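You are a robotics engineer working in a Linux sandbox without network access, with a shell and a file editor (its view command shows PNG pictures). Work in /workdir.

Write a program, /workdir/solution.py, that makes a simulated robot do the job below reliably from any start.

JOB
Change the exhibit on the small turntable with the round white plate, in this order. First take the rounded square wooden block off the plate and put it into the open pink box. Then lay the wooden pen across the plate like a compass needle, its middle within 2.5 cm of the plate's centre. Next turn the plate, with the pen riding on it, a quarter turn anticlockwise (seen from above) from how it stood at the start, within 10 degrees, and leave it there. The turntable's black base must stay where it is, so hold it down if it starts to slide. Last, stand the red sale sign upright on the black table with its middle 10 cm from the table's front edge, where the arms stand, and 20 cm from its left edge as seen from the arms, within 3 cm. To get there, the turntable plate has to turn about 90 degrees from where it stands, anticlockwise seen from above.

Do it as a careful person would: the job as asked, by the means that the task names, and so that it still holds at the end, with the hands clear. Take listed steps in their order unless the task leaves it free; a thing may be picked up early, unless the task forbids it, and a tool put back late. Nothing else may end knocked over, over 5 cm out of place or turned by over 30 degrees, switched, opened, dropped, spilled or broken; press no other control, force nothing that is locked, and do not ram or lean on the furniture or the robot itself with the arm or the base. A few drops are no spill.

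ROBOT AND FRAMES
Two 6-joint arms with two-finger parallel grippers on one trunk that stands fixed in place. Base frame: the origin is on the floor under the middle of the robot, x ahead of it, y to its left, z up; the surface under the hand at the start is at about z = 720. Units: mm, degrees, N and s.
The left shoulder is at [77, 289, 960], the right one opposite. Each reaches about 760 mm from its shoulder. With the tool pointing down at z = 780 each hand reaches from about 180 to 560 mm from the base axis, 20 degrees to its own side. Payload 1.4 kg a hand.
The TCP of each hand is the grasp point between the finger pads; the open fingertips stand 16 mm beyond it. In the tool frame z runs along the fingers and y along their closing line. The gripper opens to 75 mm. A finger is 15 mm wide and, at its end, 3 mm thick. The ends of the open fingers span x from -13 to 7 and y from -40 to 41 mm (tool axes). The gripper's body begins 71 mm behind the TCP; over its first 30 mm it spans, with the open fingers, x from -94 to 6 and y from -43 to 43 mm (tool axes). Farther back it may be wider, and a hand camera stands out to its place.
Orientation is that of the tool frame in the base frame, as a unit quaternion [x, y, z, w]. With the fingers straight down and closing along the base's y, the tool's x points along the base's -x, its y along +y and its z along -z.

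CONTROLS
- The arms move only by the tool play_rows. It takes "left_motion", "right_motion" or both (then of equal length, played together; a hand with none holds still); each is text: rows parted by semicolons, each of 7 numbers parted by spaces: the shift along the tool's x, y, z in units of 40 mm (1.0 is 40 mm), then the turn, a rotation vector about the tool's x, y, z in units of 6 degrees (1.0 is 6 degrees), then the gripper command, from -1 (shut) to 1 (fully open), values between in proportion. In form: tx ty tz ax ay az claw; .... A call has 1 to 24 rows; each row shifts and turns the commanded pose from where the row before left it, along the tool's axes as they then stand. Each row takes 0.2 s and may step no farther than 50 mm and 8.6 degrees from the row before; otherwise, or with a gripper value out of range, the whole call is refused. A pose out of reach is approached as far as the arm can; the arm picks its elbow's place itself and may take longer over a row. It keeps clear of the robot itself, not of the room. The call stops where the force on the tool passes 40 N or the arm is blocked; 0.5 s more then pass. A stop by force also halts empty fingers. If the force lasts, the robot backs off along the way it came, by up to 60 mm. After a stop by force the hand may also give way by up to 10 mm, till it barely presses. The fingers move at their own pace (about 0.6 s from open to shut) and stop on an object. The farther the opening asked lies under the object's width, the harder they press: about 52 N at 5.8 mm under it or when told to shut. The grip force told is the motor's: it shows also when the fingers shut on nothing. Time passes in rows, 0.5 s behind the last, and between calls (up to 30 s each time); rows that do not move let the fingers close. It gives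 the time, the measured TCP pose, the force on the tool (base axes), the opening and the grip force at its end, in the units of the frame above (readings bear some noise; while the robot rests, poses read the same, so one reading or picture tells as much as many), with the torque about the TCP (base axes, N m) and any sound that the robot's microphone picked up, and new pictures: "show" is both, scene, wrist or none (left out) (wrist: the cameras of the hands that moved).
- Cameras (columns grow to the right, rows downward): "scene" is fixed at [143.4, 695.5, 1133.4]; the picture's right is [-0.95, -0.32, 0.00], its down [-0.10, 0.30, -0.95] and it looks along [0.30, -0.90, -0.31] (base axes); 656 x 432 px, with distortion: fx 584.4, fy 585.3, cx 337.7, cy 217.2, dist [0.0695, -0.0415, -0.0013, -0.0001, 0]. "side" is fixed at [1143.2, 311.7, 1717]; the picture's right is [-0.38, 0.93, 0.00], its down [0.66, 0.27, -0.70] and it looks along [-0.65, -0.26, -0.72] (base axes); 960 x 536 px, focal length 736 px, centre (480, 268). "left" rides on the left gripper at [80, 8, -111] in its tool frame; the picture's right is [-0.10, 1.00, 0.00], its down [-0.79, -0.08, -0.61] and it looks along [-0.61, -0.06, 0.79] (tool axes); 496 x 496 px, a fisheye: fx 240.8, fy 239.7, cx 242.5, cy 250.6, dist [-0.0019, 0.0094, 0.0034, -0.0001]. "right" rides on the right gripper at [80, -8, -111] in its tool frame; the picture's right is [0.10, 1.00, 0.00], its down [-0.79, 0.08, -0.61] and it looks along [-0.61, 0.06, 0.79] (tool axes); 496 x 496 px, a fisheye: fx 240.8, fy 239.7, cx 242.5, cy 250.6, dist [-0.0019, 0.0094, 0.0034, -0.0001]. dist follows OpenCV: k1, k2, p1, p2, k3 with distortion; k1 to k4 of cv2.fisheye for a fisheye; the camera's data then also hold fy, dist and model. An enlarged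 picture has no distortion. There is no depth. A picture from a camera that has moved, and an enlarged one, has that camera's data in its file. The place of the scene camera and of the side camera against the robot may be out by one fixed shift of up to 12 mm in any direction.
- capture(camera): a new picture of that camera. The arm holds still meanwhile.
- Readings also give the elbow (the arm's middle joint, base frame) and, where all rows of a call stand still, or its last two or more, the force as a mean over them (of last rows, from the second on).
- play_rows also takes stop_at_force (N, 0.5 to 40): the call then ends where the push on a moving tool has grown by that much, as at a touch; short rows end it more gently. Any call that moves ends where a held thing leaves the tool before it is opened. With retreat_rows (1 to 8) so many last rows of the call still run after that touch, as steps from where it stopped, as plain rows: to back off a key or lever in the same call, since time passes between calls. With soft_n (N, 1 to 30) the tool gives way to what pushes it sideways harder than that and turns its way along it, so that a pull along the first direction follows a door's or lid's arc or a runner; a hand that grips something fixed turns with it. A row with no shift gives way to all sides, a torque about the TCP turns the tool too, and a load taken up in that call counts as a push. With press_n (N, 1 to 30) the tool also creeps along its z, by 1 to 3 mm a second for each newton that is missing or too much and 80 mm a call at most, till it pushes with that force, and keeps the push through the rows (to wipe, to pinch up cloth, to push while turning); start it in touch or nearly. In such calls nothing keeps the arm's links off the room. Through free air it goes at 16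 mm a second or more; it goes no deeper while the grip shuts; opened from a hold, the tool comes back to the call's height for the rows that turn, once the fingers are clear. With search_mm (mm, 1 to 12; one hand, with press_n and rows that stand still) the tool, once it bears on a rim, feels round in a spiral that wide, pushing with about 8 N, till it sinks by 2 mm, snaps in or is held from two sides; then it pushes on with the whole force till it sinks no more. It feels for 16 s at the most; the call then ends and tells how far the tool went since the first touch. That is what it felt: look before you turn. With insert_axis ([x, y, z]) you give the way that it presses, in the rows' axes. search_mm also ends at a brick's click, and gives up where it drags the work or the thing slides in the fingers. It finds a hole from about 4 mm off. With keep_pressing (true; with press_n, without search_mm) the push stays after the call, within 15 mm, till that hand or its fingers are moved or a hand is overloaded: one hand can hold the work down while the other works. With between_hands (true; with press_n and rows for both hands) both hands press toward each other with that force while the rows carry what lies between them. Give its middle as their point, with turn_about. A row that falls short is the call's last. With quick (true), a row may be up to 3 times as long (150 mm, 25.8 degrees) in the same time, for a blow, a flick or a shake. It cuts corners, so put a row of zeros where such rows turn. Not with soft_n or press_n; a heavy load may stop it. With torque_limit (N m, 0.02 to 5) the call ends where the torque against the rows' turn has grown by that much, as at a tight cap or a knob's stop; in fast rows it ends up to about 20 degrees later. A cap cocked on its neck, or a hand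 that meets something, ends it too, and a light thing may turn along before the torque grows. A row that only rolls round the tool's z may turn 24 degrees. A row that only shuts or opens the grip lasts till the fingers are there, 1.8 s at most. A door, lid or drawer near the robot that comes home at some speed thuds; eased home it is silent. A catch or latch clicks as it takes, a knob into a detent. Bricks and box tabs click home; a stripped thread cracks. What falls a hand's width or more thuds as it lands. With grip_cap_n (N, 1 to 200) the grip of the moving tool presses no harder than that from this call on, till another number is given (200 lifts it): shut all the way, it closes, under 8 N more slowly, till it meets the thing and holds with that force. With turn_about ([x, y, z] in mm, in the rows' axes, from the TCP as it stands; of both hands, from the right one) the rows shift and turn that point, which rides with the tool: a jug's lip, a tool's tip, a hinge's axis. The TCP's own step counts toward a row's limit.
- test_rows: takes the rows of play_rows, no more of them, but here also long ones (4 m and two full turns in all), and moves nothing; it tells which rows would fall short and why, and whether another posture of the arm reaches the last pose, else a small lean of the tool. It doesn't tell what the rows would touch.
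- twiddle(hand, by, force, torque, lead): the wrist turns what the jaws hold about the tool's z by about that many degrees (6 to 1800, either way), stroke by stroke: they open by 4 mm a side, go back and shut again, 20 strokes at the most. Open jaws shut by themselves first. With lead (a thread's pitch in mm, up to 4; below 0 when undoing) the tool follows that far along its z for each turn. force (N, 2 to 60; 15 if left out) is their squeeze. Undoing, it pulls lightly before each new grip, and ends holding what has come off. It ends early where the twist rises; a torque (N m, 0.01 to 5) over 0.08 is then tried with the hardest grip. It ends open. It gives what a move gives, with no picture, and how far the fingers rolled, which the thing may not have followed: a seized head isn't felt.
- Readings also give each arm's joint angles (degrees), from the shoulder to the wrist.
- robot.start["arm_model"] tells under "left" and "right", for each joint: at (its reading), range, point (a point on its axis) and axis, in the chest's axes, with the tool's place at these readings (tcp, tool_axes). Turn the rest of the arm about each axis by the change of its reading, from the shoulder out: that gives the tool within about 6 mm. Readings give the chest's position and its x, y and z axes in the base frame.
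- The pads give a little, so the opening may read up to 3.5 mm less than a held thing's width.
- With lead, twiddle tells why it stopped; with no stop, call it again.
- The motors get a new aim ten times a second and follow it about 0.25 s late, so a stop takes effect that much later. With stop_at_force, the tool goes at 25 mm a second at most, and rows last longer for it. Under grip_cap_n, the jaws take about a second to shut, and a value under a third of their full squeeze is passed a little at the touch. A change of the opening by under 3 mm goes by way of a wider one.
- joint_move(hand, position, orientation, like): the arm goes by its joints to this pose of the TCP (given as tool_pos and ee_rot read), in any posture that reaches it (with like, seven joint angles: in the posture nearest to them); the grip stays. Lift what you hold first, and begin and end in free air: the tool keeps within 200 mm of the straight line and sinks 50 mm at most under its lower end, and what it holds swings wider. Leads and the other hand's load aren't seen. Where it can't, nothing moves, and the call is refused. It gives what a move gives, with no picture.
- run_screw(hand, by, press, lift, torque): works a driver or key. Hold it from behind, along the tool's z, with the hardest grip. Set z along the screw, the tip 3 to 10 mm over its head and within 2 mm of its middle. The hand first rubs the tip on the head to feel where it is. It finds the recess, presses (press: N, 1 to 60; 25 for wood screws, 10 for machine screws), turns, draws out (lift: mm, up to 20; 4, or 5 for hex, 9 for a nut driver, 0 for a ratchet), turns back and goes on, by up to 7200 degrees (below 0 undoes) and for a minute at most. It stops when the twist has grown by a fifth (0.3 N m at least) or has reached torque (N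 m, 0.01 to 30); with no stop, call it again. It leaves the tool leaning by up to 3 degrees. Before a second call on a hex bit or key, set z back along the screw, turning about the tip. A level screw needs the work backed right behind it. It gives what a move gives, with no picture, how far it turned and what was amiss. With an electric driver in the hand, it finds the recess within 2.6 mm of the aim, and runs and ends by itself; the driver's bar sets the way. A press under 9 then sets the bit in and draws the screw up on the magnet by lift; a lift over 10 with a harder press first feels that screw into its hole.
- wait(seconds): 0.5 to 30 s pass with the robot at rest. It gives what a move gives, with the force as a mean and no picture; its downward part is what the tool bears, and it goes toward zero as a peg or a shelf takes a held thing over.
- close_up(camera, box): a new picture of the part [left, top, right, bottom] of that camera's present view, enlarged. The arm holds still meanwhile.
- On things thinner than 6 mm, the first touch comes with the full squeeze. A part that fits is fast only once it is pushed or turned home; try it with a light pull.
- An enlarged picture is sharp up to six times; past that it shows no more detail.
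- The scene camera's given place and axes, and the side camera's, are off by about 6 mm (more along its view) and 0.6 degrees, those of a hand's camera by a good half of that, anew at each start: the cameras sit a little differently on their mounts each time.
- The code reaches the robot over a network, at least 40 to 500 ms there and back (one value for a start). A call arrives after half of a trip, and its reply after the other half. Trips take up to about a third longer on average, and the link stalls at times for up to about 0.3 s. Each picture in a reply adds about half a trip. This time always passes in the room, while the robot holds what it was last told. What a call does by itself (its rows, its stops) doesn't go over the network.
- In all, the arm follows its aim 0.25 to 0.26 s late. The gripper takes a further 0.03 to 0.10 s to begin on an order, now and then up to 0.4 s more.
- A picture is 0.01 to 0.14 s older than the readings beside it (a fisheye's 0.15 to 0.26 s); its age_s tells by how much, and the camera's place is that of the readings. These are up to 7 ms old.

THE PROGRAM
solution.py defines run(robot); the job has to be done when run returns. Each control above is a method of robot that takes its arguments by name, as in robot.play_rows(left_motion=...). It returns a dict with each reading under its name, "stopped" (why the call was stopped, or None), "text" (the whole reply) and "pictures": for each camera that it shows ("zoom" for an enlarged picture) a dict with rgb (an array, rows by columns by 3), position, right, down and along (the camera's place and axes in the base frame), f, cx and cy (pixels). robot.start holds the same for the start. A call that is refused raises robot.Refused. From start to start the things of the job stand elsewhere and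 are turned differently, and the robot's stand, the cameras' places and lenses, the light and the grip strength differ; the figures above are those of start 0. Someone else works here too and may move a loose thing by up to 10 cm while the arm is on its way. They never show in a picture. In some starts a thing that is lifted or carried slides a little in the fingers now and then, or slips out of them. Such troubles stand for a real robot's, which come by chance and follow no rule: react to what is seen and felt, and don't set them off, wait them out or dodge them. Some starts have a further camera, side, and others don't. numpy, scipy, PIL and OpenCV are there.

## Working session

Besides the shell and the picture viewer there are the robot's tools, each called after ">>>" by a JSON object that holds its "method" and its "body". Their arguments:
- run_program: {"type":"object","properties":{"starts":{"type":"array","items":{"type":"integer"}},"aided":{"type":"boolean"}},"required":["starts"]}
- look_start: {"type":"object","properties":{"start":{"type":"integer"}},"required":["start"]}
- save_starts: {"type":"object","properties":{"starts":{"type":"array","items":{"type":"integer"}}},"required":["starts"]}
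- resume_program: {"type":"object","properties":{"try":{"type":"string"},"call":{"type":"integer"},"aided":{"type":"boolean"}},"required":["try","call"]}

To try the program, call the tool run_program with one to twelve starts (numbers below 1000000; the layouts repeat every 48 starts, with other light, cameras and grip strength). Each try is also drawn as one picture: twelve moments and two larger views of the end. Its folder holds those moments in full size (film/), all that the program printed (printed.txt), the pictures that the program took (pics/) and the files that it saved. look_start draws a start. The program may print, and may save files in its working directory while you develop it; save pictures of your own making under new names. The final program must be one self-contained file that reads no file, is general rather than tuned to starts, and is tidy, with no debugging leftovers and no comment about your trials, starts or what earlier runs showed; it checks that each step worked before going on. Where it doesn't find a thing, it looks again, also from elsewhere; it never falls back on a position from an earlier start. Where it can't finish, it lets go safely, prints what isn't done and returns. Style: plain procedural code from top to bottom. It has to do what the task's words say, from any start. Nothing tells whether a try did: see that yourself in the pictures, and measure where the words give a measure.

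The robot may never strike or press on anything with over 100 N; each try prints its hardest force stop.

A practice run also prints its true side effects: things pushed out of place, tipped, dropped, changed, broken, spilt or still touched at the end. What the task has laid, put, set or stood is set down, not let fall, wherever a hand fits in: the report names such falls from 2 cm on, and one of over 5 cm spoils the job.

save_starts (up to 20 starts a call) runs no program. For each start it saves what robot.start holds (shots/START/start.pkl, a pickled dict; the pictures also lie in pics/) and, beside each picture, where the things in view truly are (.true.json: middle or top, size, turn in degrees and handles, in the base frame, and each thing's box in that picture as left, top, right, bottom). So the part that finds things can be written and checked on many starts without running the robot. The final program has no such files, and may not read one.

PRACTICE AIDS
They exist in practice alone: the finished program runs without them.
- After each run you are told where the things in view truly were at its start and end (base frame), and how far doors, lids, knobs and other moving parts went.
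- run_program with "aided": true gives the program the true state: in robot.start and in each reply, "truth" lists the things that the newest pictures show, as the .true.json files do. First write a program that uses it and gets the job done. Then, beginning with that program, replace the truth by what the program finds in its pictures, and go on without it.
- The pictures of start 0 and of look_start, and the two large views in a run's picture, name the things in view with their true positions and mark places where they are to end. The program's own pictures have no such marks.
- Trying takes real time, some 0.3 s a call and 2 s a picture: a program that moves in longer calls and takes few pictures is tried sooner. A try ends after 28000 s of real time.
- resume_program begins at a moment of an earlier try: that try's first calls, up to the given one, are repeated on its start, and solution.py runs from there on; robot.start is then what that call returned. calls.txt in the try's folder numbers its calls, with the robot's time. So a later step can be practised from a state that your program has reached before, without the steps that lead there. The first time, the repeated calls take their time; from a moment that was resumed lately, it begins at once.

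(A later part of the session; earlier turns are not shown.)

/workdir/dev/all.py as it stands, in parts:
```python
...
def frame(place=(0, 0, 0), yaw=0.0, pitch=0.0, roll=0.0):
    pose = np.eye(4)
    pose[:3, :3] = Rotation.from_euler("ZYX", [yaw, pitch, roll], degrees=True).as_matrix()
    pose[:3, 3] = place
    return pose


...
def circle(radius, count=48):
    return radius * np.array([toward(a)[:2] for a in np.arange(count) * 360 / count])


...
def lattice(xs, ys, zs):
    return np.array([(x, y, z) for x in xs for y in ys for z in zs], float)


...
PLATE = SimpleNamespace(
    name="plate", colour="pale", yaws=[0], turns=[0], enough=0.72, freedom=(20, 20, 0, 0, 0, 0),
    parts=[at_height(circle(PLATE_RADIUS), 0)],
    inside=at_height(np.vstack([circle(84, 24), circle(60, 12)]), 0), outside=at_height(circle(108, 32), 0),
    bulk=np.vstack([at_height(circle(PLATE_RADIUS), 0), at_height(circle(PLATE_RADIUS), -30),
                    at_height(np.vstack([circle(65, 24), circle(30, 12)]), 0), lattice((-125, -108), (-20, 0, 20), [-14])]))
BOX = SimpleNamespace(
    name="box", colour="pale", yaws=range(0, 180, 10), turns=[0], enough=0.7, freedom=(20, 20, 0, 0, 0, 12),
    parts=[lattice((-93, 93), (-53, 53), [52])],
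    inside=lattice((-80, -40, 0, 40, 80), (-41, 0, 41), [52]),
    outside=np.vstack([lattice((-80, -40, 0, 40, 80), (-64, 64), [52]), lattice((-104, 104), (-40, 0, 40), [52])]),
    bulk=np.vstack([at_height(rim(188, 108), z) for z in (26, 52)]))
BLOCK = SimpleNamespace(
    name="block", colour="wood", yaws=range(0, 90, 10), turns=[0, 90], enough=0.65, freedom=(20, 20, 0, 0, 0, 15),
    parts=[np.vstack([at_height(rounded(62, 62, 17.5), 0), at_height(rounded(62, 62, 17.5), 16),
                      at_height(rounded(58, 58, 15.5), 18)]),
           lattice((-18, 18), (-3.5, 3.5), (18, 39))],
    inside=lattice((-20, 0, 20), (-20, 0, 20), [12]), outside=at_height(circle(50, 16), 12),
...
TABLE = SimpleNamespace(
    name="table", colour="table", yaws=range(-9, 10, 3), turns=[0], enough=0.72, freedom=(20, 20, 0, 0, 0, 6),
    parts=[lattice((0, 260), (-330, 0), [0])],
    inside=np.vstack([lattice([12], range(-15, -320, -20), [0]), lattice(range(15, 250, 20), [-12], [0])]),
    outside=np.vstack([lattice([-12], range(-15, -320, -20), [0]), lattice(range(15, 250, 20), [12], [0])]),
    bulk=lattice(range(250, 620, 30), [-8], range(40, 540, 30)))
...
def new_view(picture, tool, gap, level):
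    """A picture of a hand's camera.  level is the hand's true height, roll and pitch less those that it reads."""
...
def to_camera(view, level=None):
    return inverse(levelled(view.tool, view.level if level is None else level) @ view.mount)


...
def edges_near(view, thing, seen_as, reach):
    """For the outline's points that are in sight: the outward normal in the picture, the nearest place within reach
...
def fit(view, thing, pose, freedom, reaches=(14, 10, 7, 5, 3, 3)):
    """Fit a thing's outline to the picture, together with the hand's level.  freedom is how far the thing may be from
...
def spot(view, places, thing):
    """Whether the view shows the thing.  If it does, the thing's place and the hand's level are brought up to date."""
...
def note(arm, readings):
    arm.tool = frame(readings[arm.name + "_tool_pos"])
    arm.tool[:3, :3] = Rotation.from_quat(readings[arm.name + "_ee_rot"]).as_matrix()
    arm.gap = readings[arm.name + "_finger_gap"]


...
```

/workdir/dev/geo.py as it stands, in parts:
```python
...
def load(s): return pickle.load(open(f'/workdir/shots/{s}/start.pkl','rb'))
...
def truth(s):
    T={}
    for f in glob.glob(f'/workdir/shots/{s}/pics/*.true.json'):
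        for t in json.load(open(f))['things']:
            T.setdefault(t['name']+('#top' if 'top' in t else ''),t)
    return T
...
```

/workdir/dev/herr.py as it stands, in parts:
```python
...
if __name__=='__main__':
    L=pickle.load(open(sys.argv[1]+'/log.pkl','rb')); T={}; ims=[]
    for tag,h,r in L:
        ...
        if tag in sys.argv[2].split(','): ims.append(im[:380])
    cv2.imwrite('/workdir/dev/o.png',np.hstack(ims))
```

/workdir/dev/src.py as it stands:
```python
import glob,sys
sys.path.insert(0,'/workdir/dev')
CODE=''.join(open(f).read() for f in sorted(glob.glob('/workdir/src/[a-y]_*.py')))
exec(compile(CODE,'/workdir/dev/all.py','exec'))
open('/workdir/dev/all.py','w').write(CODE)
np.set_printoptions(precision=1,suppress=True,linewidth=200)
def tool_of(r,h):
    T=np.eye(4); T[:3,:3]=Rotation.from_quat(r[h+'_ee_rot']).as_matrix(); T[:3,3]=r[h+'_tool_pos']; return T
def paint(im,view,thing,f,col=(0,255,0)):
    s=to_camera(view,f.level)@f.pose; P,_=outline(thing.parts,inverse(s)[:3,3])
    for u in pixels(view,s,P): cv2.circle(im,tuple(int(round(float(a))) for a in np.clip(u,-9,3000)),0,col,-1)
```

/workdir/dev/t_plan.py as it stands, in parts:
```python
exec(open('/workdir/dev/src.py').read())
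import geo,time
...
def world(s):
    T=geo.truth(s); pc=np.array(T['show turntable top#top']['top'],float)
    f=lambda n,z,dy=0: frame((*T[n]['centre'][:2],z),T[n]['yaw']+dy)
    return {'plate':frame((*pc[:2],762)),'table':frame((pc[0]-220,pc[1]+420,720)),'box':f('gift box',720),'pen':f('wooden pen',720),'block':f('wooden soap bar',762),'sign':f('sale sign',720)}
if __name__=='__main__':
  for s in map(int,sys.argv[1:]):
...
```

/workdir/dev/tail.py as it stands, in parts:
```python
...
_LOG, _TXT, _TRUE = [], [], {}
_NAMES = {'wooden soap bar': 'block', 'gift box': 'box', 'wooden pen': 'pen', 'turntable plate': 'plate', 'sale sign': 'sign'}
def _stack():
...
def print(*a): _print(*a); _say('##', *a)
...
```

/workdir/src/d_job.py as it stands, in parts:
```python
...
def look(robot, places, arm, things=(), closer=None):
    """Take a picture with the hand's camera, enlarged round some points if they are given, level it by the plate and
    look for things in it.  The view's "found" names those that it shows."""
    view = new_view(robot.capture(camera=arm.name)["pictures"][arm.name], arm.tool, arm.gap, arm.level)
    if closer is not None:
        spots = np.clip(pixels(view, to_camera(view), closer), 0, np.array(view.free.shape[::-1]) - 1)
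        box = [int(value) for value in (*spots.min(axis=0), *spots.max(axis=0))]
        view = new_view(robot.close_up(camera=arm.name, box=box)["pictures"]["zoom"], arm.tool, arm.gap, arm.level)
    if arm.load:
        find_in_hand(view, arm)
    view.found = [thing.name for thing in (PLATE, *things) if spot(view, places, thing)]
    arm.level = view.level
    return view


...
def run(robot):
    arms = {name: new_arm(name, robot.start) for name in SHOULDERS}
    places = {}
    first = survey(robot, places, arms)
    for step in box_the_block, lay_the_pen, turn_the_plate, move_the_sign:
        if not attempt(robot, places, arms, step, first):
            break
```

```bash
cd /workdir; cat runs/010_start0/trace.txt | cut -c1-210
```

```text
1-1 r survey>travel>move 1 [ 340 -260  950] y0 p8 err [-0.6 -0.7  0.6] 0.2 gap 75.1 F [2 1 2]
2 LOOK survey
    plate q0.96 at [431.  -54.8 762. ] yaw 0 tilt 0  TRUE [430.0, -50.0, 758.0] yaw None tilt None 0.0
    box q0.90 at [ 350.7 -347.4  720. ] yaw 154 tilt 0  TRUE [357.0, -353.0, 746.0] yaw 156.0 tilt 0 
    level [-8.8 -1.   1.3]
3-3 l survey>travel>move 1 [355 200 980] y0 p3 err [-0.1  2.  -0.9] 0.5 gap 75.1 F [ 0  0 -2]
4 LOOK survey
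    plate q0.90 at [435.7 -46.9 762. ] yaw 0 tilt 0  TRUE [430.0, -50.0, 758.0] yaw None tilt None 0.0
    table q0.71 NOT FOUND
    pen q0.98 at [472. 128. 720.] yaw 2 tilt 0  TRUE [468.0, 128.0, 741.0] yaw 0.0 tilt 0 
    sign q0.00 NOT FOUND  TRUE [600.0, -12.0, 805.0] yaw -90.0 tilt 0 
    level [-1.5  0.3  1.3]
5-5 l survey>travel>move 1 [380 150 990] y0 p50 err [-0.9 -1.9 -0.6] 0.2 gap 75.1 F [2 0 1]
6 LOOK survey
    plate q0.99 at [438.3 -51.7 762. ] yaw 0 tilt 0  TRUE [430.0, -50.0, 758.0] yaw None tilt None 0.0
    table q0.65 NOT FOUND
    sign q0.95 at [621.3 -18.9 720. ] yaw 88 tilt 0  TRUE [600.0, -12.0, 805.0] yaw -90.0 tilt 0 
    level [2.1 3.5 1. ]
7 LOOK survey>locate
    plate q1.00 at [440.7 -51.  762. ] yaw 0 tilt 0  TRUE [430.0, -50.0, 758.0] yaw None tilt None 0.0
    table q0.65 NOT FOUND
    level [1.5 3.4 1.3]
8-8 l survey>locate>travel>move 1 [355 200 980] y0 p3 err [0.8 0.1 2.6] 0.4 gap 75.1 F [-4  0 -1]
9 LOOK survey>locate
    plate q0.93 at [435.7 -46.4 762. ] yaw 0 tilt 0  TRUE [430.0, -50.0, 758.0] yaw None tilt None 0.0
    table q0.71 NOT FOUND
    level [1.7 0.9 1.4]
10-10 l survey>locate>travel>move 1 [380 150 990] y0 p50 err [-1.   1.1 -0.7] 0.4 gap 75.1 F [ 5 -4  3]
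11 LOOK survey>locate
    plate q0.99 at [440.4 -50.3 762. ] yaw 0 tilt 0  TRUE [430.0, -50.0, 758.0] yaw None tilt None 0.0
    table q0.60 NOT FOUND
    level [0.2 3.2 1.3]
12-12 l survey>locate>travel>move 1 [340  90 985] y-20 p8 err [ 1.8 -0.4 -0.3] 0.2 gap 75.1 F [-3  4 -2]
13 LOOK survey>locate
    plate q0.99 at [430.  -52.7 762. ] yaw 0 tilt 0  TRUE [430.0, -50.0, 758.0] yaw None tilt None 0.0
    table q0.66 NOT FOUND
    level [-0.   1.6  1.1]
14-14 l survey>locate>travel>move 1 [420 230 985] y-25 p30 err [-0.8 -1.6 -0.3] 0.4 gap 75.1 F [ 1  0 -1]
15 LOOK survey>locate
    plate q0.90 at [437.3 -47.9 762. ] yaw 0 tilt 0  TRUE [430.0, -50.0, 758.0] yaw None tilt None 0.0
    table q0.36 NOT FOUND
    level [0.1 1.4 1.2]
16-16 l survey>locate>travel>move 1 [330 270 980] y10 p3 err [ 0.3  1.3 -1.2] 0.4 gap 75.1 F [-4  0 -1]
17 LOOK survey>locate
    plate q0.99 at [437.8 -41.2 762. ] yaw 0 tilt 0  TRUE [430.0, -50.0, 758.0] yaw None tilt None 0.0
    table q0.72 at [213.4 366.  720. ] yaw 2 tilt 0
    level [0.5 0.3 1.2]
18-18 l survey>read_plate>travel>move 1 [437 -41 894] y-42 p25 err [ 1.8 -0.5  0.4] 0.4 gap 75.1 F [-6  5 -1]
20 LOOK survey>read_plate
    plate q0.96 at [428.4 -59.8 762. ] yaw 0 tilt 0  TRUE [430.0, -50.0, 758.0] yaw None tilt None 0.0
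    level [-3.3  1.9  0.6]
21 LOOK survey>read_plate
    plate q0.96 at [428.5 -59.6 762. ] yaw 0 tilt 0  TRUE [430.0, -50.0, 758.0] yaw None tilt None 0.0
    block q0.79 at [430.4 -72.3 762. ] yaw -180 tilt 0  TRUE [430.0, -60.0, 782.0] yaw -90.0 tilt 0 
    level [-3.5  2.1  0.7]
23-23 l survey>travel>move 1 [320 310 980] y0 p15 err [-4.2  2.   1.1] 0.7 gap 75.1 F [ 1 -2 -2]
24 LOOK box_the_block>locate
    plate q0.96 at [430.1 -54.1 762. ] yaw 0 tilt 0  TRUE [430.0, -50.0, 758.0] yaw None tilt None 0.0
    box q0.91 at [ 350.5 -346.7  720. ] yaw 154 tilt 0  TRUE [357.0, -353.0, 746.0] yaw 156.0 tilt 0 
    level [-9.3 -1.   1.3]
25 LOOK box_the_block>transfer>pick_up>locate
    plate q0.96 at [430.1 -54.1 762. ] yaw 0 tilt 0  TRUE [430.0, -50.0, 758.0] yaw None tilt None 0.0
    block q0.81 at [433. -60. 762.] yaw 93 tilt 0  TRUE [430.0, -60.0, 782.0] yaw -90.0 tilt 0 
    level [-4.8 -1.3  1.9]
26-26 r box_the_block>transfer>pick_up>travel>move 1 [434 -71 869] y93 p20 err [0.1 0.9 0.6] 0.2 gap 75.1 F [-4 -3 -1]
27 LOOK box_the_block>transfer>pick_up>locate
    plate q0.96 at [427.3 -48.2 762. ] yaw 0 tilt 0  TRUE [430.0, -50.0, 758.0] yaw None tilt None 0.0
    block q0.83 at [427.1 -55.2 762. ] yaw 88 tilt 0  TRUE [430.0, -60.0, 782.0] yaw -90.0 tilt 0 
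    level [-2.6 -2.8  1. ]
28-29 r box_the_block>transfer>pick_up>move 1 [427 -58 825] y88 p20 err [-0.4 -1.7 -0.6] 0.3 gap 34.3 F [ 3  2 -1]
30-31 r box_the_block>transfer>pick_up>move 1 [427 -58 800] y88 p20 err [ 0.7 -0.8 -0.5] 0.2 gap 34.3 F [0 0 1]
33-34 r box_the_block>transfer>pick_up>move 1 [428 -59 840] y88 p20 err [1.8 0.6 2.2] 0.5 gap 6.2 F [ 2  1 -1]
35 LOOK box_the_block>transfer>carry
    held q0.94 [429.2 -54.4 802.8] yaw 88 tilt 2 change [ 0.2 -0.  -1.4 -0.1  1.6  0.3] TRUE ([431.0, -60.0, 823.0], -91.0, 1)
    plate q0.95 at [427.5 -49.1 762. ] yaw 0 tilt 0  TRUE [430.0, -50.0, 758.0] yaw None tilt None 0.3
    box q0.00 NOT FOUND  TRUE [357.0, -353.0, 746.0] yaw 156.0 tilt 0 
    level [-3.5 -3.   1. ]
36-37 r box_the_block>transfer>carry>move 16 [ 346 -348  848] y0 p22 err [ 1.   0.8 -0.3] 0.4 gap 6.2 F [-3  0  0]
38 LOOK box_the_block>transfer>carry
    held q0.90 [ 351.1 -344.7  806.2] yaw 0 tilt 0 change [-0.3  1.1 -2.6 -0.3 -0.3 -0. ] TRUE ([349.0, -345.0, 828.0], -179.0, 2)
    plate q0.98 at [432.3 -54.2 762. ] yaw 0 tilt 0  TRUE [430.0, -50.0, 758.0] yaw None tilt None 0.3
    box q0.85 at [ 352.3 -352.9  720. ] yaw 155 tilt 0  TRUE [357.0, -353.0, 746.0] yaw 156.0 tilt 0 
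    level [-5.8 -0.7  2. ]
39-39 r box_the_block>transfer>set_down>move 1 [ 348 -355  777] y-0 p21 err [-0.3 -1.3 -1.4] 0.1 gap 6.2 F [0 1 2]
40-40 r box_the_block>transfer>set_down>move 1 [ 348 -355  762] y-0 p21 err [0.3 0.2 0.5] 0.3 gap 6.2 F [-1 -2  1]
42-42 r box_the_block>transfer>set_down>move 1 [ 345 -355  842] y-1 p22 err [ 2.6 -0.6  1.3] 0.3 gap 45.1 F [ 0  1 -3]
43 LOOK box_the_block>locate
    plate q0.98 at [432.2 -56.4 762. ] yaw 0 tilt 0  TRUE [430.0, -50.0, 758.0] yaw None tilt None 0.3
    box q0.85 at [ 352.6 -353.9  720. ] yaw 155 tilt 0  TRUE [357.0, -353.0, 746.0] yaw 156.0 tilt 0 
    block q0.60 NOT FOUND  TRUE [352.0, -354.0, 743.0] yaw -179.0 tilt 0 
    level [-7.9 -0.8  1.6]
44-44 r box_the_block>locate>travel>move 1 [ 340 -260  950] y0 p8 err [-3.7  2.2  1. ] 0.4 gap 45.1 F [-4 -2 -1]
45 LOOK box_the_block>locate
    plate q0.89 at [429. -52. 762.] yaw 0 tilt 0  TRUE [430.0, -50.0, 758.0] yaw None tilt None 0.3
    box q0.89 at [ 350.4 -345.2  720. ] yaw 155 tilt 0  TRUE [357.0, -353.0, 746.0] yaw 156.0 tilt 0 
    block q0.64 NOT FOUND  TRUE [352.0, -354.0, 743.0] yaw -179.0 tilt 0 
    level [-8.5 -1.   1.5]
46-46 r box_the_block>locate>travel>move 1 [ 380 -370  980] y0 p12 err [ 1.8 -0.3  0.5] 0.1 gap 45.1 F [-4  1 -3]
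47 LOOK box_the_block>locate
    plate q0.97 at [434.2 -59.  762. ] yaw 0 tilt 0  TRUE [430.0, -50.0, 758.0] yaw None tilt None 0.3
    box q0.89 at [ 354.9 -352.6  720. ] yaw 155 tilt 0  TRUE [357.0, -353.0, 746.0] yaw 156.0 tilt 0 
    block q0.82 at [ 350.9 -352.6  724. ] yaw 178 tilt 0  TRUE [352.0, -354.0, 743.0] yaw -179.0 tilt 0 
    level [-9.  -0.5  2. ]
48-48 r box_the_block>park>travel>move 1 [ 320 -310  980] y0 p15 err [-0.6 -1.8  0.2] 0.3 gap 45.1 F [ 2 -2  2]
49 LOOK lay_the_pen>locate
    plate q0.98 at [437.  -40.7 762. ] yaw 0 tilt 0  TRUE [430.0, -50.0, 758.0] yaw None tilt None 0.3
    pen q0.91 at [476.3 132.1 720. ] yaw 1 tilt 0  TRUE [468.0, 128.0, 741.0] yaw 0.0 tilt 0 
    level [-0.5  0.4  1.5]
50 LOOK lay_the_pen>transfer>pick_up>locate
    plate q0.99 at [437.5 -41.5 762. ] yaw 0 tilt 0  TRUE [430.0, -50.0, 758.0] yaw None tilt None 0.3
    pen q0.92 at [476.6 131.9 720. ] yaw 1 tilt 0  TRUE [468.0, 128.0, 741.0] yaw 0.0 tilt 0 
    level [1.3 0.5 1.5]
51-52 l lay_the_pen>transfer>pick_up>travel>move 1 [465 132 827] y1 p25 err [-0.5  0.7 -1.5] 0.3 gap 75.1 F [ 2 -3  0]
53 LOOK lay_the_pen>transfer>pick_up>locate
    plate q0.99 at [439.3 -53.6 762. ] yaw 0 tilt 0  TRUE [430.0, -50.0, 758.0] yaw None tilt None 0.3
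    pen q0.84 at [450.1 167.4 720. ] yaw 22 tilt 0  TRUE [449.0, 163.0, 728.0] yaw 21.0 tilt 103 
    level [-0.5  1.6  1.3]
54-54 l lay_the_pen>transfer>pick_up>travel>move 1 [439 163 827] y22 p25 err [-0.5  0.2 -0.6] 0.4 gap 75.1 F [ 3 -1 -1]
55 LOOK lay_the_pen>transfer>pick_up>locate
    plate q0.99 at [440.2 -50.  762. ] yaw 0 tilt 0  TRUE [430.0, -50.0, 758.0] yaw None tilt None 0.3
    pen q0.84 at [452.5 170.3 720. ] yaw 22 tilt 0  TRUE [449.0, 163.0, 728.0] yaw 21.0 tilt 103 
    level [1.  1.5 1.8]
56-57 l lay_the_pen>transfer>pick_up>move 1 [451 170 785] y22 p25 err [-1.1 -0.9 -0.1] 0.3 gap 45.1 F [1 0 1]
58-58 l lay_the_pen>transfer>pick_up>move 1 [451 170 760] y22 p25 err [0.2 0.7 0.8] 0.4 gap 45.1 F [0 0 2]
## setback: the fingers missed the pen
61-61 l let_go>move 1 [451 172 839] y23 p25 err [0.6 0.3 0.9] 0.3 gap 44.8 F [-1  0 -2]
64-64 r let_go>move 1 [ 320 -312  980] y-0 p15 err [-0.1  0.1  0. ] 0.0 gap 75.1 F [ 1 -1  2]
66 LOOK lay_the_pen>locate
    plate q0.86 at [441.4 -51.8 762. ] yaw 0 tilt 0  TRUE [430.0, -50.0, 758.0] yaw None tilt None 0.3
    pen q0.84 at [453. 167. 720.] yaw 22 tilt 0  TRUE [450.0, 161.0, 728.0] yaw 21.0 tilt 103 
    level [0.8 1.3 2. ]
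67 LOOK lay_the_pen>transfer>pick_up>locate
    plate q0.86 at [441.5 -52.1 762. ] yaw 0 tilt 0  TRUE [430.0, -50.0, 758.0] yaw None tilt None 0.3
    pen q0.83 at [453. 167. 720.] yaw 22 tilt 0  TRUE [450.0, 161.0, 728.0] yaw 21.0 tilt 103 
    level [0.9 1.2 2.1]
68-69 l lay_the_pen>transfer>pick_up>move 1 [452 167 785] y22 p25 err [ 2.1 -0.5  0.4] 0.3 gap 45.1 F [-4  2  0]
70-72 l lay_the_pen>transfer>pick_up>move 1 [452 167 760] y22 p25 err [0.8 0.7 0.8] 0.2 gap 45.1 F [-1  0 -3]
## setback: the fingers missed the pen
75-75 l let_go>move 1 [455 167 843] y22 p25 err [-0.6 -0.2 -2.7] 0.3 gap 45.1 F [ 0 -1 -3]
78-78 r let_go>move 1 [ 319 -311  979] y-0 p15 err [ 0.   0.  -0.1] 0.0 gap 75.1 F [2 0 1]
80 LOOK lay_the_pen>locate
    plate q0.89 at [441.7 -52.3 762. ] yaw 0 tilt 0  TRUE [430.0, -50.0, 758.0] yaw None tilt None 0.3
    pen q0.84 at [454.6 164.3 720. ] yaw 23 tilt 0  TRUE [451.0, 158.0, 728.0] yaw 22.0 tilt 103 
    level [0.9 1.3 2. ]
81 LOOK lay_the_pen>transfer>pick_up>locate
    plate q0.90 at [441.5 -52.1 762. ] yaw 0 tilt 0  TRUE [430.0, -50.0, 758.0] yaw None tilt None 0.3
    pen q0.84 at [454.5 164.3 720. ] yaw 23 tilt 0  TRUE [451.0, 158.0, 728.0] yaw 22.0 tilt 103 
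    level [0.9 1.3 2. ]
82-82 l lay_the_pen>transfer>pick_up>move 1 [454 164 785] y23 p25 err [ 0.3 -1.4  0.3] 0.3 gap 45.1 F [-1  1  1]
83-83 l lay_the_pen>transfer>pick_up>move 1 [454 164 760] y23 p25 err [ 0.3  0.4 -0.1] 0.2 gap 45.1 F [ 0 -2  4]
## setback: the fingers missed the pen
86-86 l let_go>move 1 [454 165 840] y23 p25 err [-0.2  0.4 -2.1] 0.4 gap 44.6 F [ 0  0 -3]
89-89 r let_go>move 1 [ 319 -312  979] y-0 p15 err [0. 0. 0.] 0.0 gap 75.1 F [2 0 1]
91 LOOK lay_the_pen>locate
    plate q0.89 at [441.5 -51.8 762. ] yaw 0 tilt 0  TRUE [430.0, -50.0, 758.0] yaw None tilt None 0.3
    pen q0.83 at [458.9 158.2 720. ] yaw 24 tilt 0  TRUE [456.0, 152.0, 728.0] yaw 23.0 tilt 103 
    level [1.  1.3 2.1]
92 LOOK lay_the_pen>transfer>pick_up>locate
    plate q0.89 at [441.8 -51.9 762. ] yaw 0 tilt 0  TRUE [430.0, -50.0, 758.0] yaw None tilt None 0.3
    pen q0.83 at [458.8 158.  720. ] yaw 24 tilt 0  TRUE [456.0, 152.0, 728.0] yaw 23.0 tilt 103 
    level [0.9 1.2 2.1]
93-94 l lay_the_pen>transfer>pick_up>move 1 [458 158 785] y24 p25 err [ 0.6 -0.6  1.4] 0.1 gap 44.6 F [-4  3  0]
95-95 l lay_the_pen>transfer>pick_up>move 1 [458 158 760] y24 p25 err [-0.1  0.5 -0.2] 0.2 gap 44.6 F [0 0 2]
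## setback: the fingers missed the pen
98-98 l let_go>move 1 [459 158 840] y24 p25 err [-0.2 -0.4 -2.1] 0.4 gap 44.8 F [ 0  0 -2]
101-101 r let_go>move 1 [ 319 -312  979] y-0 p15 err [0. 0. 0.] 0.0 gap 75.1 F [1 0 1]
```

```bash
cd /workdir; cat > dev/rl.py <<'E'
exec(open('/workdir/dev/src.py').read())
import pickle,glob
NAMES={'wooden soap bar':'block','gift box':'box','wooden pen':'pen','turntable plate':'plate','sale sign':'sign'}
def runlog(run):
    d=run if run.startswith('/') else sorted(glob.glob('/workdir/runs/*'+run))[-1]
    st,L=pickle.load(open(d+'/log.pkl','rb')); last=st; out={}
    for n,(name,kw,r) in enumerate(L,1):
        if 'left_tool_pos' in r: last=r
        if name in('capture','close_up'):
            h=kw['camera']; p=list(r['pictures'].values())[0]
            tr={NAMES[t['name']]:t for t in r.get('truth',[]) if t['name'] in NAMES and 'centre' in t}
            out[n]=SimpleNamespace(pic=p,hand=h,tool=tool_of(last,h),gap=last[h+'_finger_gap'],truth=tr,zoom=name=='close_up')
    return out
def vw(e,level=(-3,0,0)): return new_view(e.pic,e.tool,e.gap,level)
def sheet(ims,cols=3,size=496,name='/workdir/dev/o.png'):
    ims=[cv2.resize(i,(size,size*i.shape[0]//i.shape[1]),interpolation=cv2.INTER_AREA) for i in ims]; H=max(i.shape[0] for i in ims)
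    ims=[np.vstack([i,np.zeros((H-i.shape[0],size,3),np.uint8)]) for i in ims]
    while len(ims)%cols: ims.append(ims[0]*0)
    cv2.imwrite(name,np.vstack([np.hstack(ims[i:i+cols]) for i in range(0,len(ims),cols)]))
def bgr(e,tag=''):
    im=e.pic['rgb'][:,:,::-1].copy(); cv2.putText(im,str(tag),(5,22),0,0.7,(0,255,255),2); return im
if __name__=='__main__' and sys.argv[0].endswith('rl.py'):
    E=runlog(sys.argv[1]); sheet([bgr(E[int(n)],n) for n in sys.argv[2:]])
E
python dev/rl.py 010_start0 4 17 21 43 45 55
```

```text
(no output)
```

View /workdir/dev/o.png

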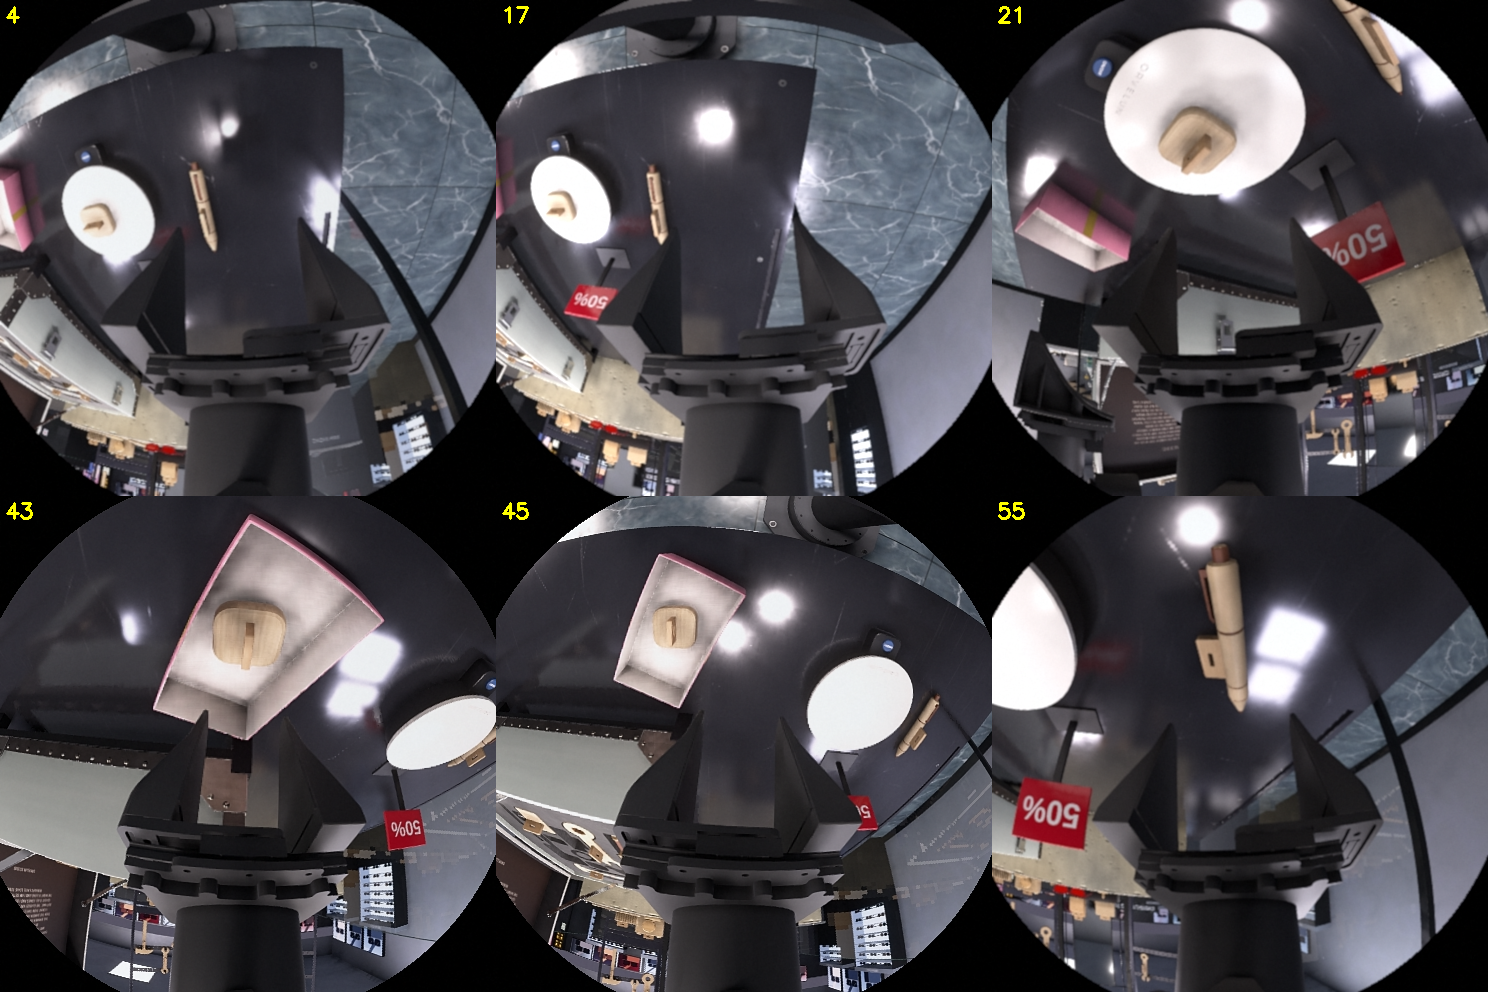

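```bash
cd /workdir; cat > dev/t1.py <<'E'
exec(open('/workdir/dev/rl.py').read().replace("__name__=='__main__'","False"))
E=runlog('010_start0'); ims=[]
def show(n,th,pose):
    v=vw(E[n]); P={}; spot(v,P,PLATE); f=fit(v,th,pose,th.freedom); f=fit(v,th,f.pose,th.freedom)
    m=np.clip(v.colours[th.colour]*170,0,255).astype(np.uint8); im=cv2.cvtColor(m,cv2.COLOR_GRAY2BGR); im[v.free==0]//=2
    e=edges_near(v,th,to_camera(v,f.level)@f.pose,4)
    k=1
    for s,d,o in zip(e.spots,e.drops,e.offsets): cv2.circle(im,(int(s[0]),int(s[1])),1,(0,255,0) if d>0.3 and abs(o)<1.5 else (0,0,255),-1)
    print(n,th.name,f.quality,f.share,np.percentile(e.drops,[10,30,50,80]).round(2)*100,np.percentile(abs(e.offsets),[50,80,95])); ims.append(im)
show(4,TABLE,frame((215,368,720))); show(17,TABLE,frame((215,368,720)));show(13,TABLE,frame((215,368,720)))
show(43,BLOCK,frame((350,-354,724))); show(45,BLOCK,frame((348,-347,724))); show(22,BLOCK,frame((429,-70,762),90))
sheet(ims); print(E[22].pic['rgb'].shape,E[22].pic['f'])
im=E[43].pic['rgb']; print(im[130,230],im[140,270],im[160,210],im[100,260],im[170,240],im[120,300])
im=E[4].pic['rgb']; print(im[100,320],im[100,360],im[70,250],im[35,290],im[120,50],im[90,50])
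E
python dev/t1.py
```

```text
4 table 0.7120626065221131 1.0 [ 0. 29. 72. 94.] [0.3 2.1 4. ]
17 table 0.7193918256230942 0.96 [ 1. 21. 53. 80.] [0.4 1.1 4. ]
13 table 0.5926097544283502 0.5733333333333334 [ 0. 10. 57. 84.] [0.6 4.  4. ]
43 block 0.9526330054334441 1.0 [51. 65. 71. 77.] [0.3 0.5 0.9]
45 block 0.936314442966018 1.0 [63. 69. 76. 83.] [0.4 0.6 0.7]
22 block 0.7702089927517625 1.0 [51. 63. 74. 83.] [0.4 1.5 1.5]
(496, 496, 3) 176.2
[187 158 135] [220 196 170] [239 231 230] [132 120 118] [247 232 225] [207 193 190]
[41 40 47] [ 86  95 106] [43 42 49] [ 88  97 107] [61 59 66] [234 229 230]
```

View /workdir/dev/o.png

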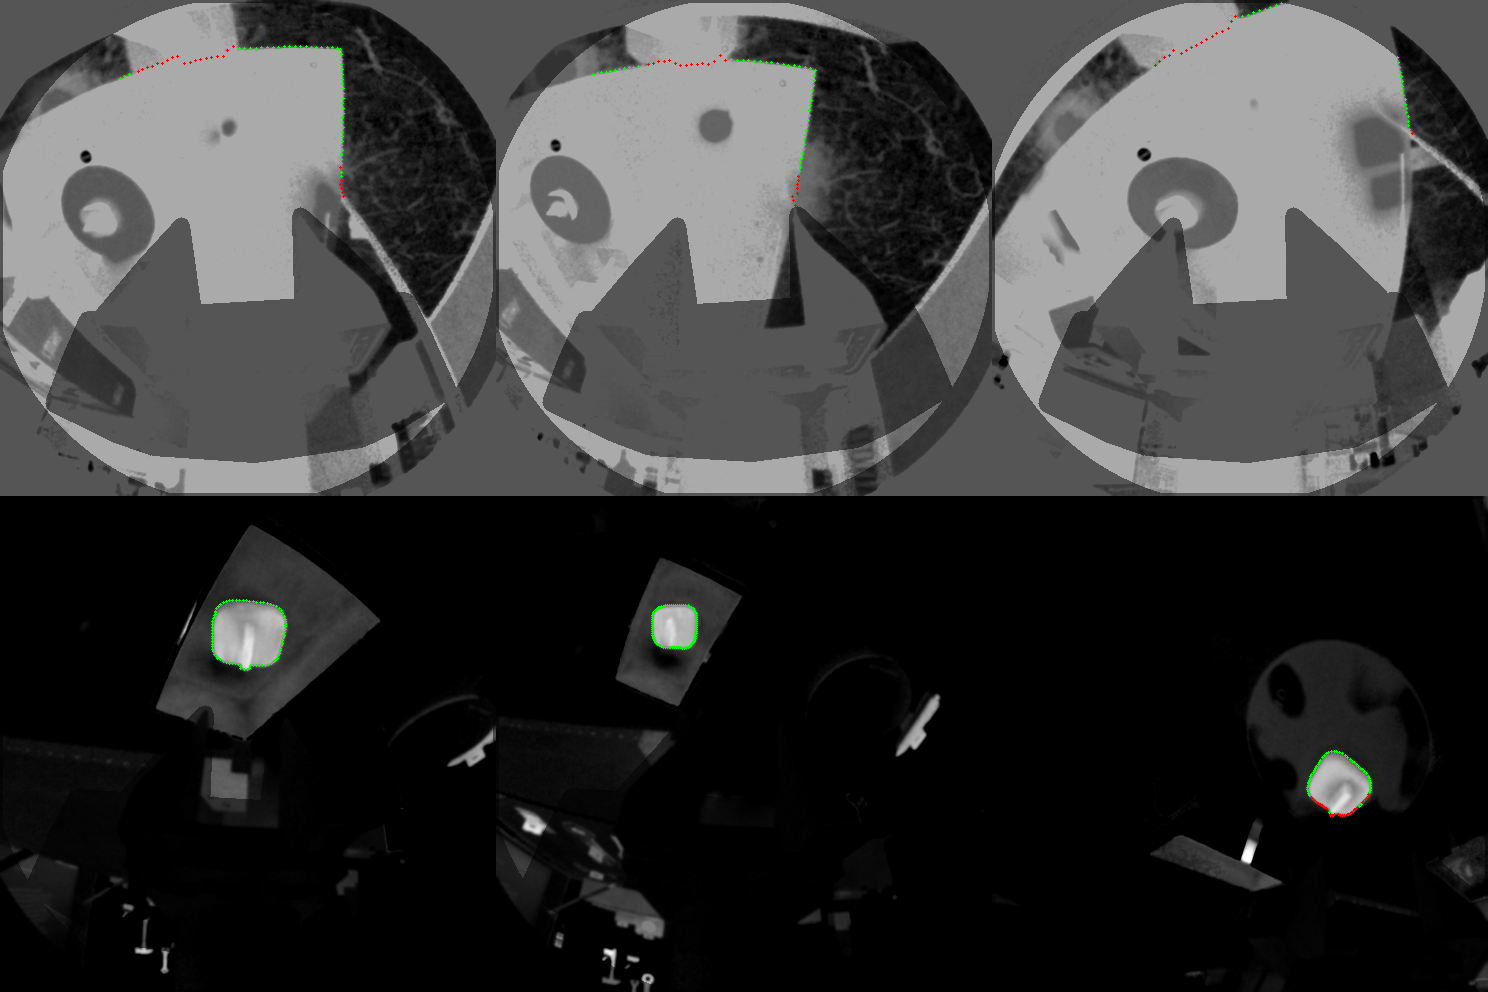

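```bash
cd /workdir; cat > dev/t1.py <<'E'
exec(open('/workdir/dev/rl.py').read().replace("__name__=='__main__'","False"))
st,L=pickle.load(open('/workdir/runs/010_start0/log.pkl','rb'))
for n in (20,21,22): print(n,L[n-1][0],L[n-1][1],{c:{k:v for k,v in p.items() if k!='rgb'} for c,p in L[n-1][2]['pictures'].items()})
E=runlog('010_start0')
for things in ([PLATE,BLOCK],[PLATE,BOX,BLOCK]):
    v=vw(E[43],(-5.8,-.7,2)); P={'box':frame((352,-353,720),155),'block':frame((352,-353,724),0)}
    for th in things: spot(v,P,th); print(th.name,v.quality*100,v.level,np.sqrt(np.diag(v.doubt)))
E
python dev/t1.py; ls runs/010_start0/pics | head -20; cat runs/004_start0/calls.txt | head; for i in 1 2; do cat runs/004_start0/pics/00${i}_zoom.json; echo; done
```

```text
20 capture {'camera': 'left'} {'left': {'position': array([354.6,  46.2, 958.6]), 'right': array([0.7, 0.7, 0. ]), 'down': array([ 0.3, -0.4,  0.9]), 'along': array([ 0.6, -0.6, -0.4]), 'f': 240.8, 'cx': 242.5, 'cy': 250.6, 'fy': 239.7, 'dist': array([-0.,  0.,  0., -0.]), 'model': 'fisheye', 'age_s': 0.188}}
21 capture {'camera': 'left'} {'left': {'position': array([354.7,  46.2, 958.6]), 'right': array([0.7, 0.7, 0. ]), 'down': array([ 0.3, -0.4,  0.9]), 'along': array([ 0.6, -0.6, -0.4]), 'f': 240.8, 'cx': 242.5, 'cy': 250.6, 'fy': 239.7, 'dist': array([-0.,  0.,  0., -0.]), 'model': 'fisheye', 'age_s': 0.208}}
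22 close_up {'camera': 'left', 'box': [89, 0, 335, 206]} {'zoom': {'position': array([354.7,  46.2, 958.6]), 'right': array([0.7, 0.7, 0. ]), 'down': array([ 0.3, -0.4,  0.9]), 'along': array([ 0.6, -0.6, -0.4]), 'f': 176.2, 'cx': 377.8, 'cy': 377.8, 'age_s': 0.196}}
plate 95.79939611735728 [ 0.7 -1.8  2.8] [3.2 0.4 0.4]
block 95.13251485421107 [ 1.8 -1.9  2.8] [1.3 0.2 0.4]
plate 95.79939611735728 [ 0.7 -1.8  2.8] [3.2 0.4 0.4]
box 82.66896963221953 [-7.1 -1.2  2.1] [0.7 0.2 0.3]
block 62.3751516755036 [-7.1 -1.2  2.1] [0.7 0.2 0.3]
000_left.json
000_left.png
000_right.json
000_right.png
000_scene.json
000_scene.png
000_side.json
000_side.png
002_right.json
002_right.png
004_left.json
004_left.png
007_left.json
007_left.png
008_left.json
008_left.png
010_left.json
010_left.png
013_left.json
013_left.png
1 0.2 s close_up
2 0.7 s close_up
3 1.1 s close_up
4 1.6 s close_up
5 2.1 s close_up
6 2.5 s close_up
7 3.6 s play_rows
8 4.6 s play_rows
9 5.6 s play_rows
10 6.6 s play_rows
{"position": [143.4, 695.5, 1133.4], "right": [-0.9477, -0.3192, 0.0], "down": [-0.1002, 0.2976, -0.9494], "along": [0.3031, -0.8997, -0.314], "f": 1710.7, "cx": 685.2, "cy": 123.0, "age_s": 0.033}
{"position": [143.4, 695.5, 1133.4], "right": [-0.9477, -0.3192, 0.0], "down": [-0.1002, 0.2976, -0.9494], "along": [0.3031, -0.8997, -0.314], "f": 2258.7, "cx": 376.8, "cy": -42.5, "age_s": 0.094}
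```

```bash
cd /workdir; cat > dev/t1.py <<'E'
exec(open('/workdir/dev/rl.py').read().replace("__name__=='__main__'","False"))
import geo,copy
R={}
for s in range(0,60,2):
    d=geo.load(s); T=geo.truth(s)
    v=new_view(d['pictures']['right'],tool_of(d,'right'),75,[-3,0,0]); P={}; v.doubt=np.diag([15.,3,3])**2
    if not spot(v,P,PLATE) or v.quality<0.8: continue
    lv=v.level.copy(); sd=np.sqrt(v.doubt[0,0])
    if not spot(v,P,BOX): continue
    for dims in ((93,53,52),(94.5,54.5,52),(95.5,55.5,52),(95.5,55.5,54)):
        B=copy.copy(BOX); B.parts=[lattice((-dims[0],dims[0]),(-dims[1],dims[1]),[dims[2]])]
        v.level=lv; v.doubt=np.diag([30.,.4,.4])**2
        f=fit(v,B,P['box'],BOX.freedom); R.setdefault(dims,[]).append((f.level[0]-lv[0],f.quality*100,lv[0],sd))
for k,a in R.items(): print(k,len(a),np.median(a,0),np.std(a,0))
E=runlog('010_start0')
for n in (2,38,43,45,47):
    v=vw(E[n]); P={}; spot(v,P,PLATE); lv=v.level.copy(); o=[]
    spot(v,P,BOX)
    for dims in R:
        B=copy.copy(BOX); B.parts=[lattice((-dims[0],dims[0]),(-dims[1],dims[1]),[dims[2]])]
        v.level=lv; v.doubt=np.diag([30.,2,2])**2
        f=fit(v,B,P['box'],BOX.freedom); o.append('%s q%.2f'%(f.level,f.quality))
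    print(n,lv,o)
E
python dev/t1.py
```

```text
(93, 53, 52) 24 [-9.4 95.  -1.4  4. ] [2.6 3.6 4.1 1.4]
(94.5, 54.5, 52) 24 [-3.2 97.4 -1.4  4. ] [2.2 2.8 4.1 1.4]
(95.5, 55.5, 52) 24 [ 1.3 97.8 -1.4  4. ] [2.3 2.7 4.1 1.4]
(95.5, 55.5, 54) 24 [ 3.3 97.8 -1.4  4. ] [2.3 2.7 4.1 1.4]
2 [-2.7 -1.7  2. ] ['[-11.6  -1.8   0.8] q0.93', '[-4.5 -1.6  1.7] q0.94', '[ 0.3 -1.5  2.3] q0.94', '[ 2.3 -1.6  2.3] q0.94']Traceback (most recent call last):
  File "/workdir/dev/t1.py", line 22, in <module>
    f=fit(v,B,P['box'],BOX.freedom); o.append('%s q%.2f'%(f.level,f.quality))
              ~^^^^^^^
KeyError: 'box'
```

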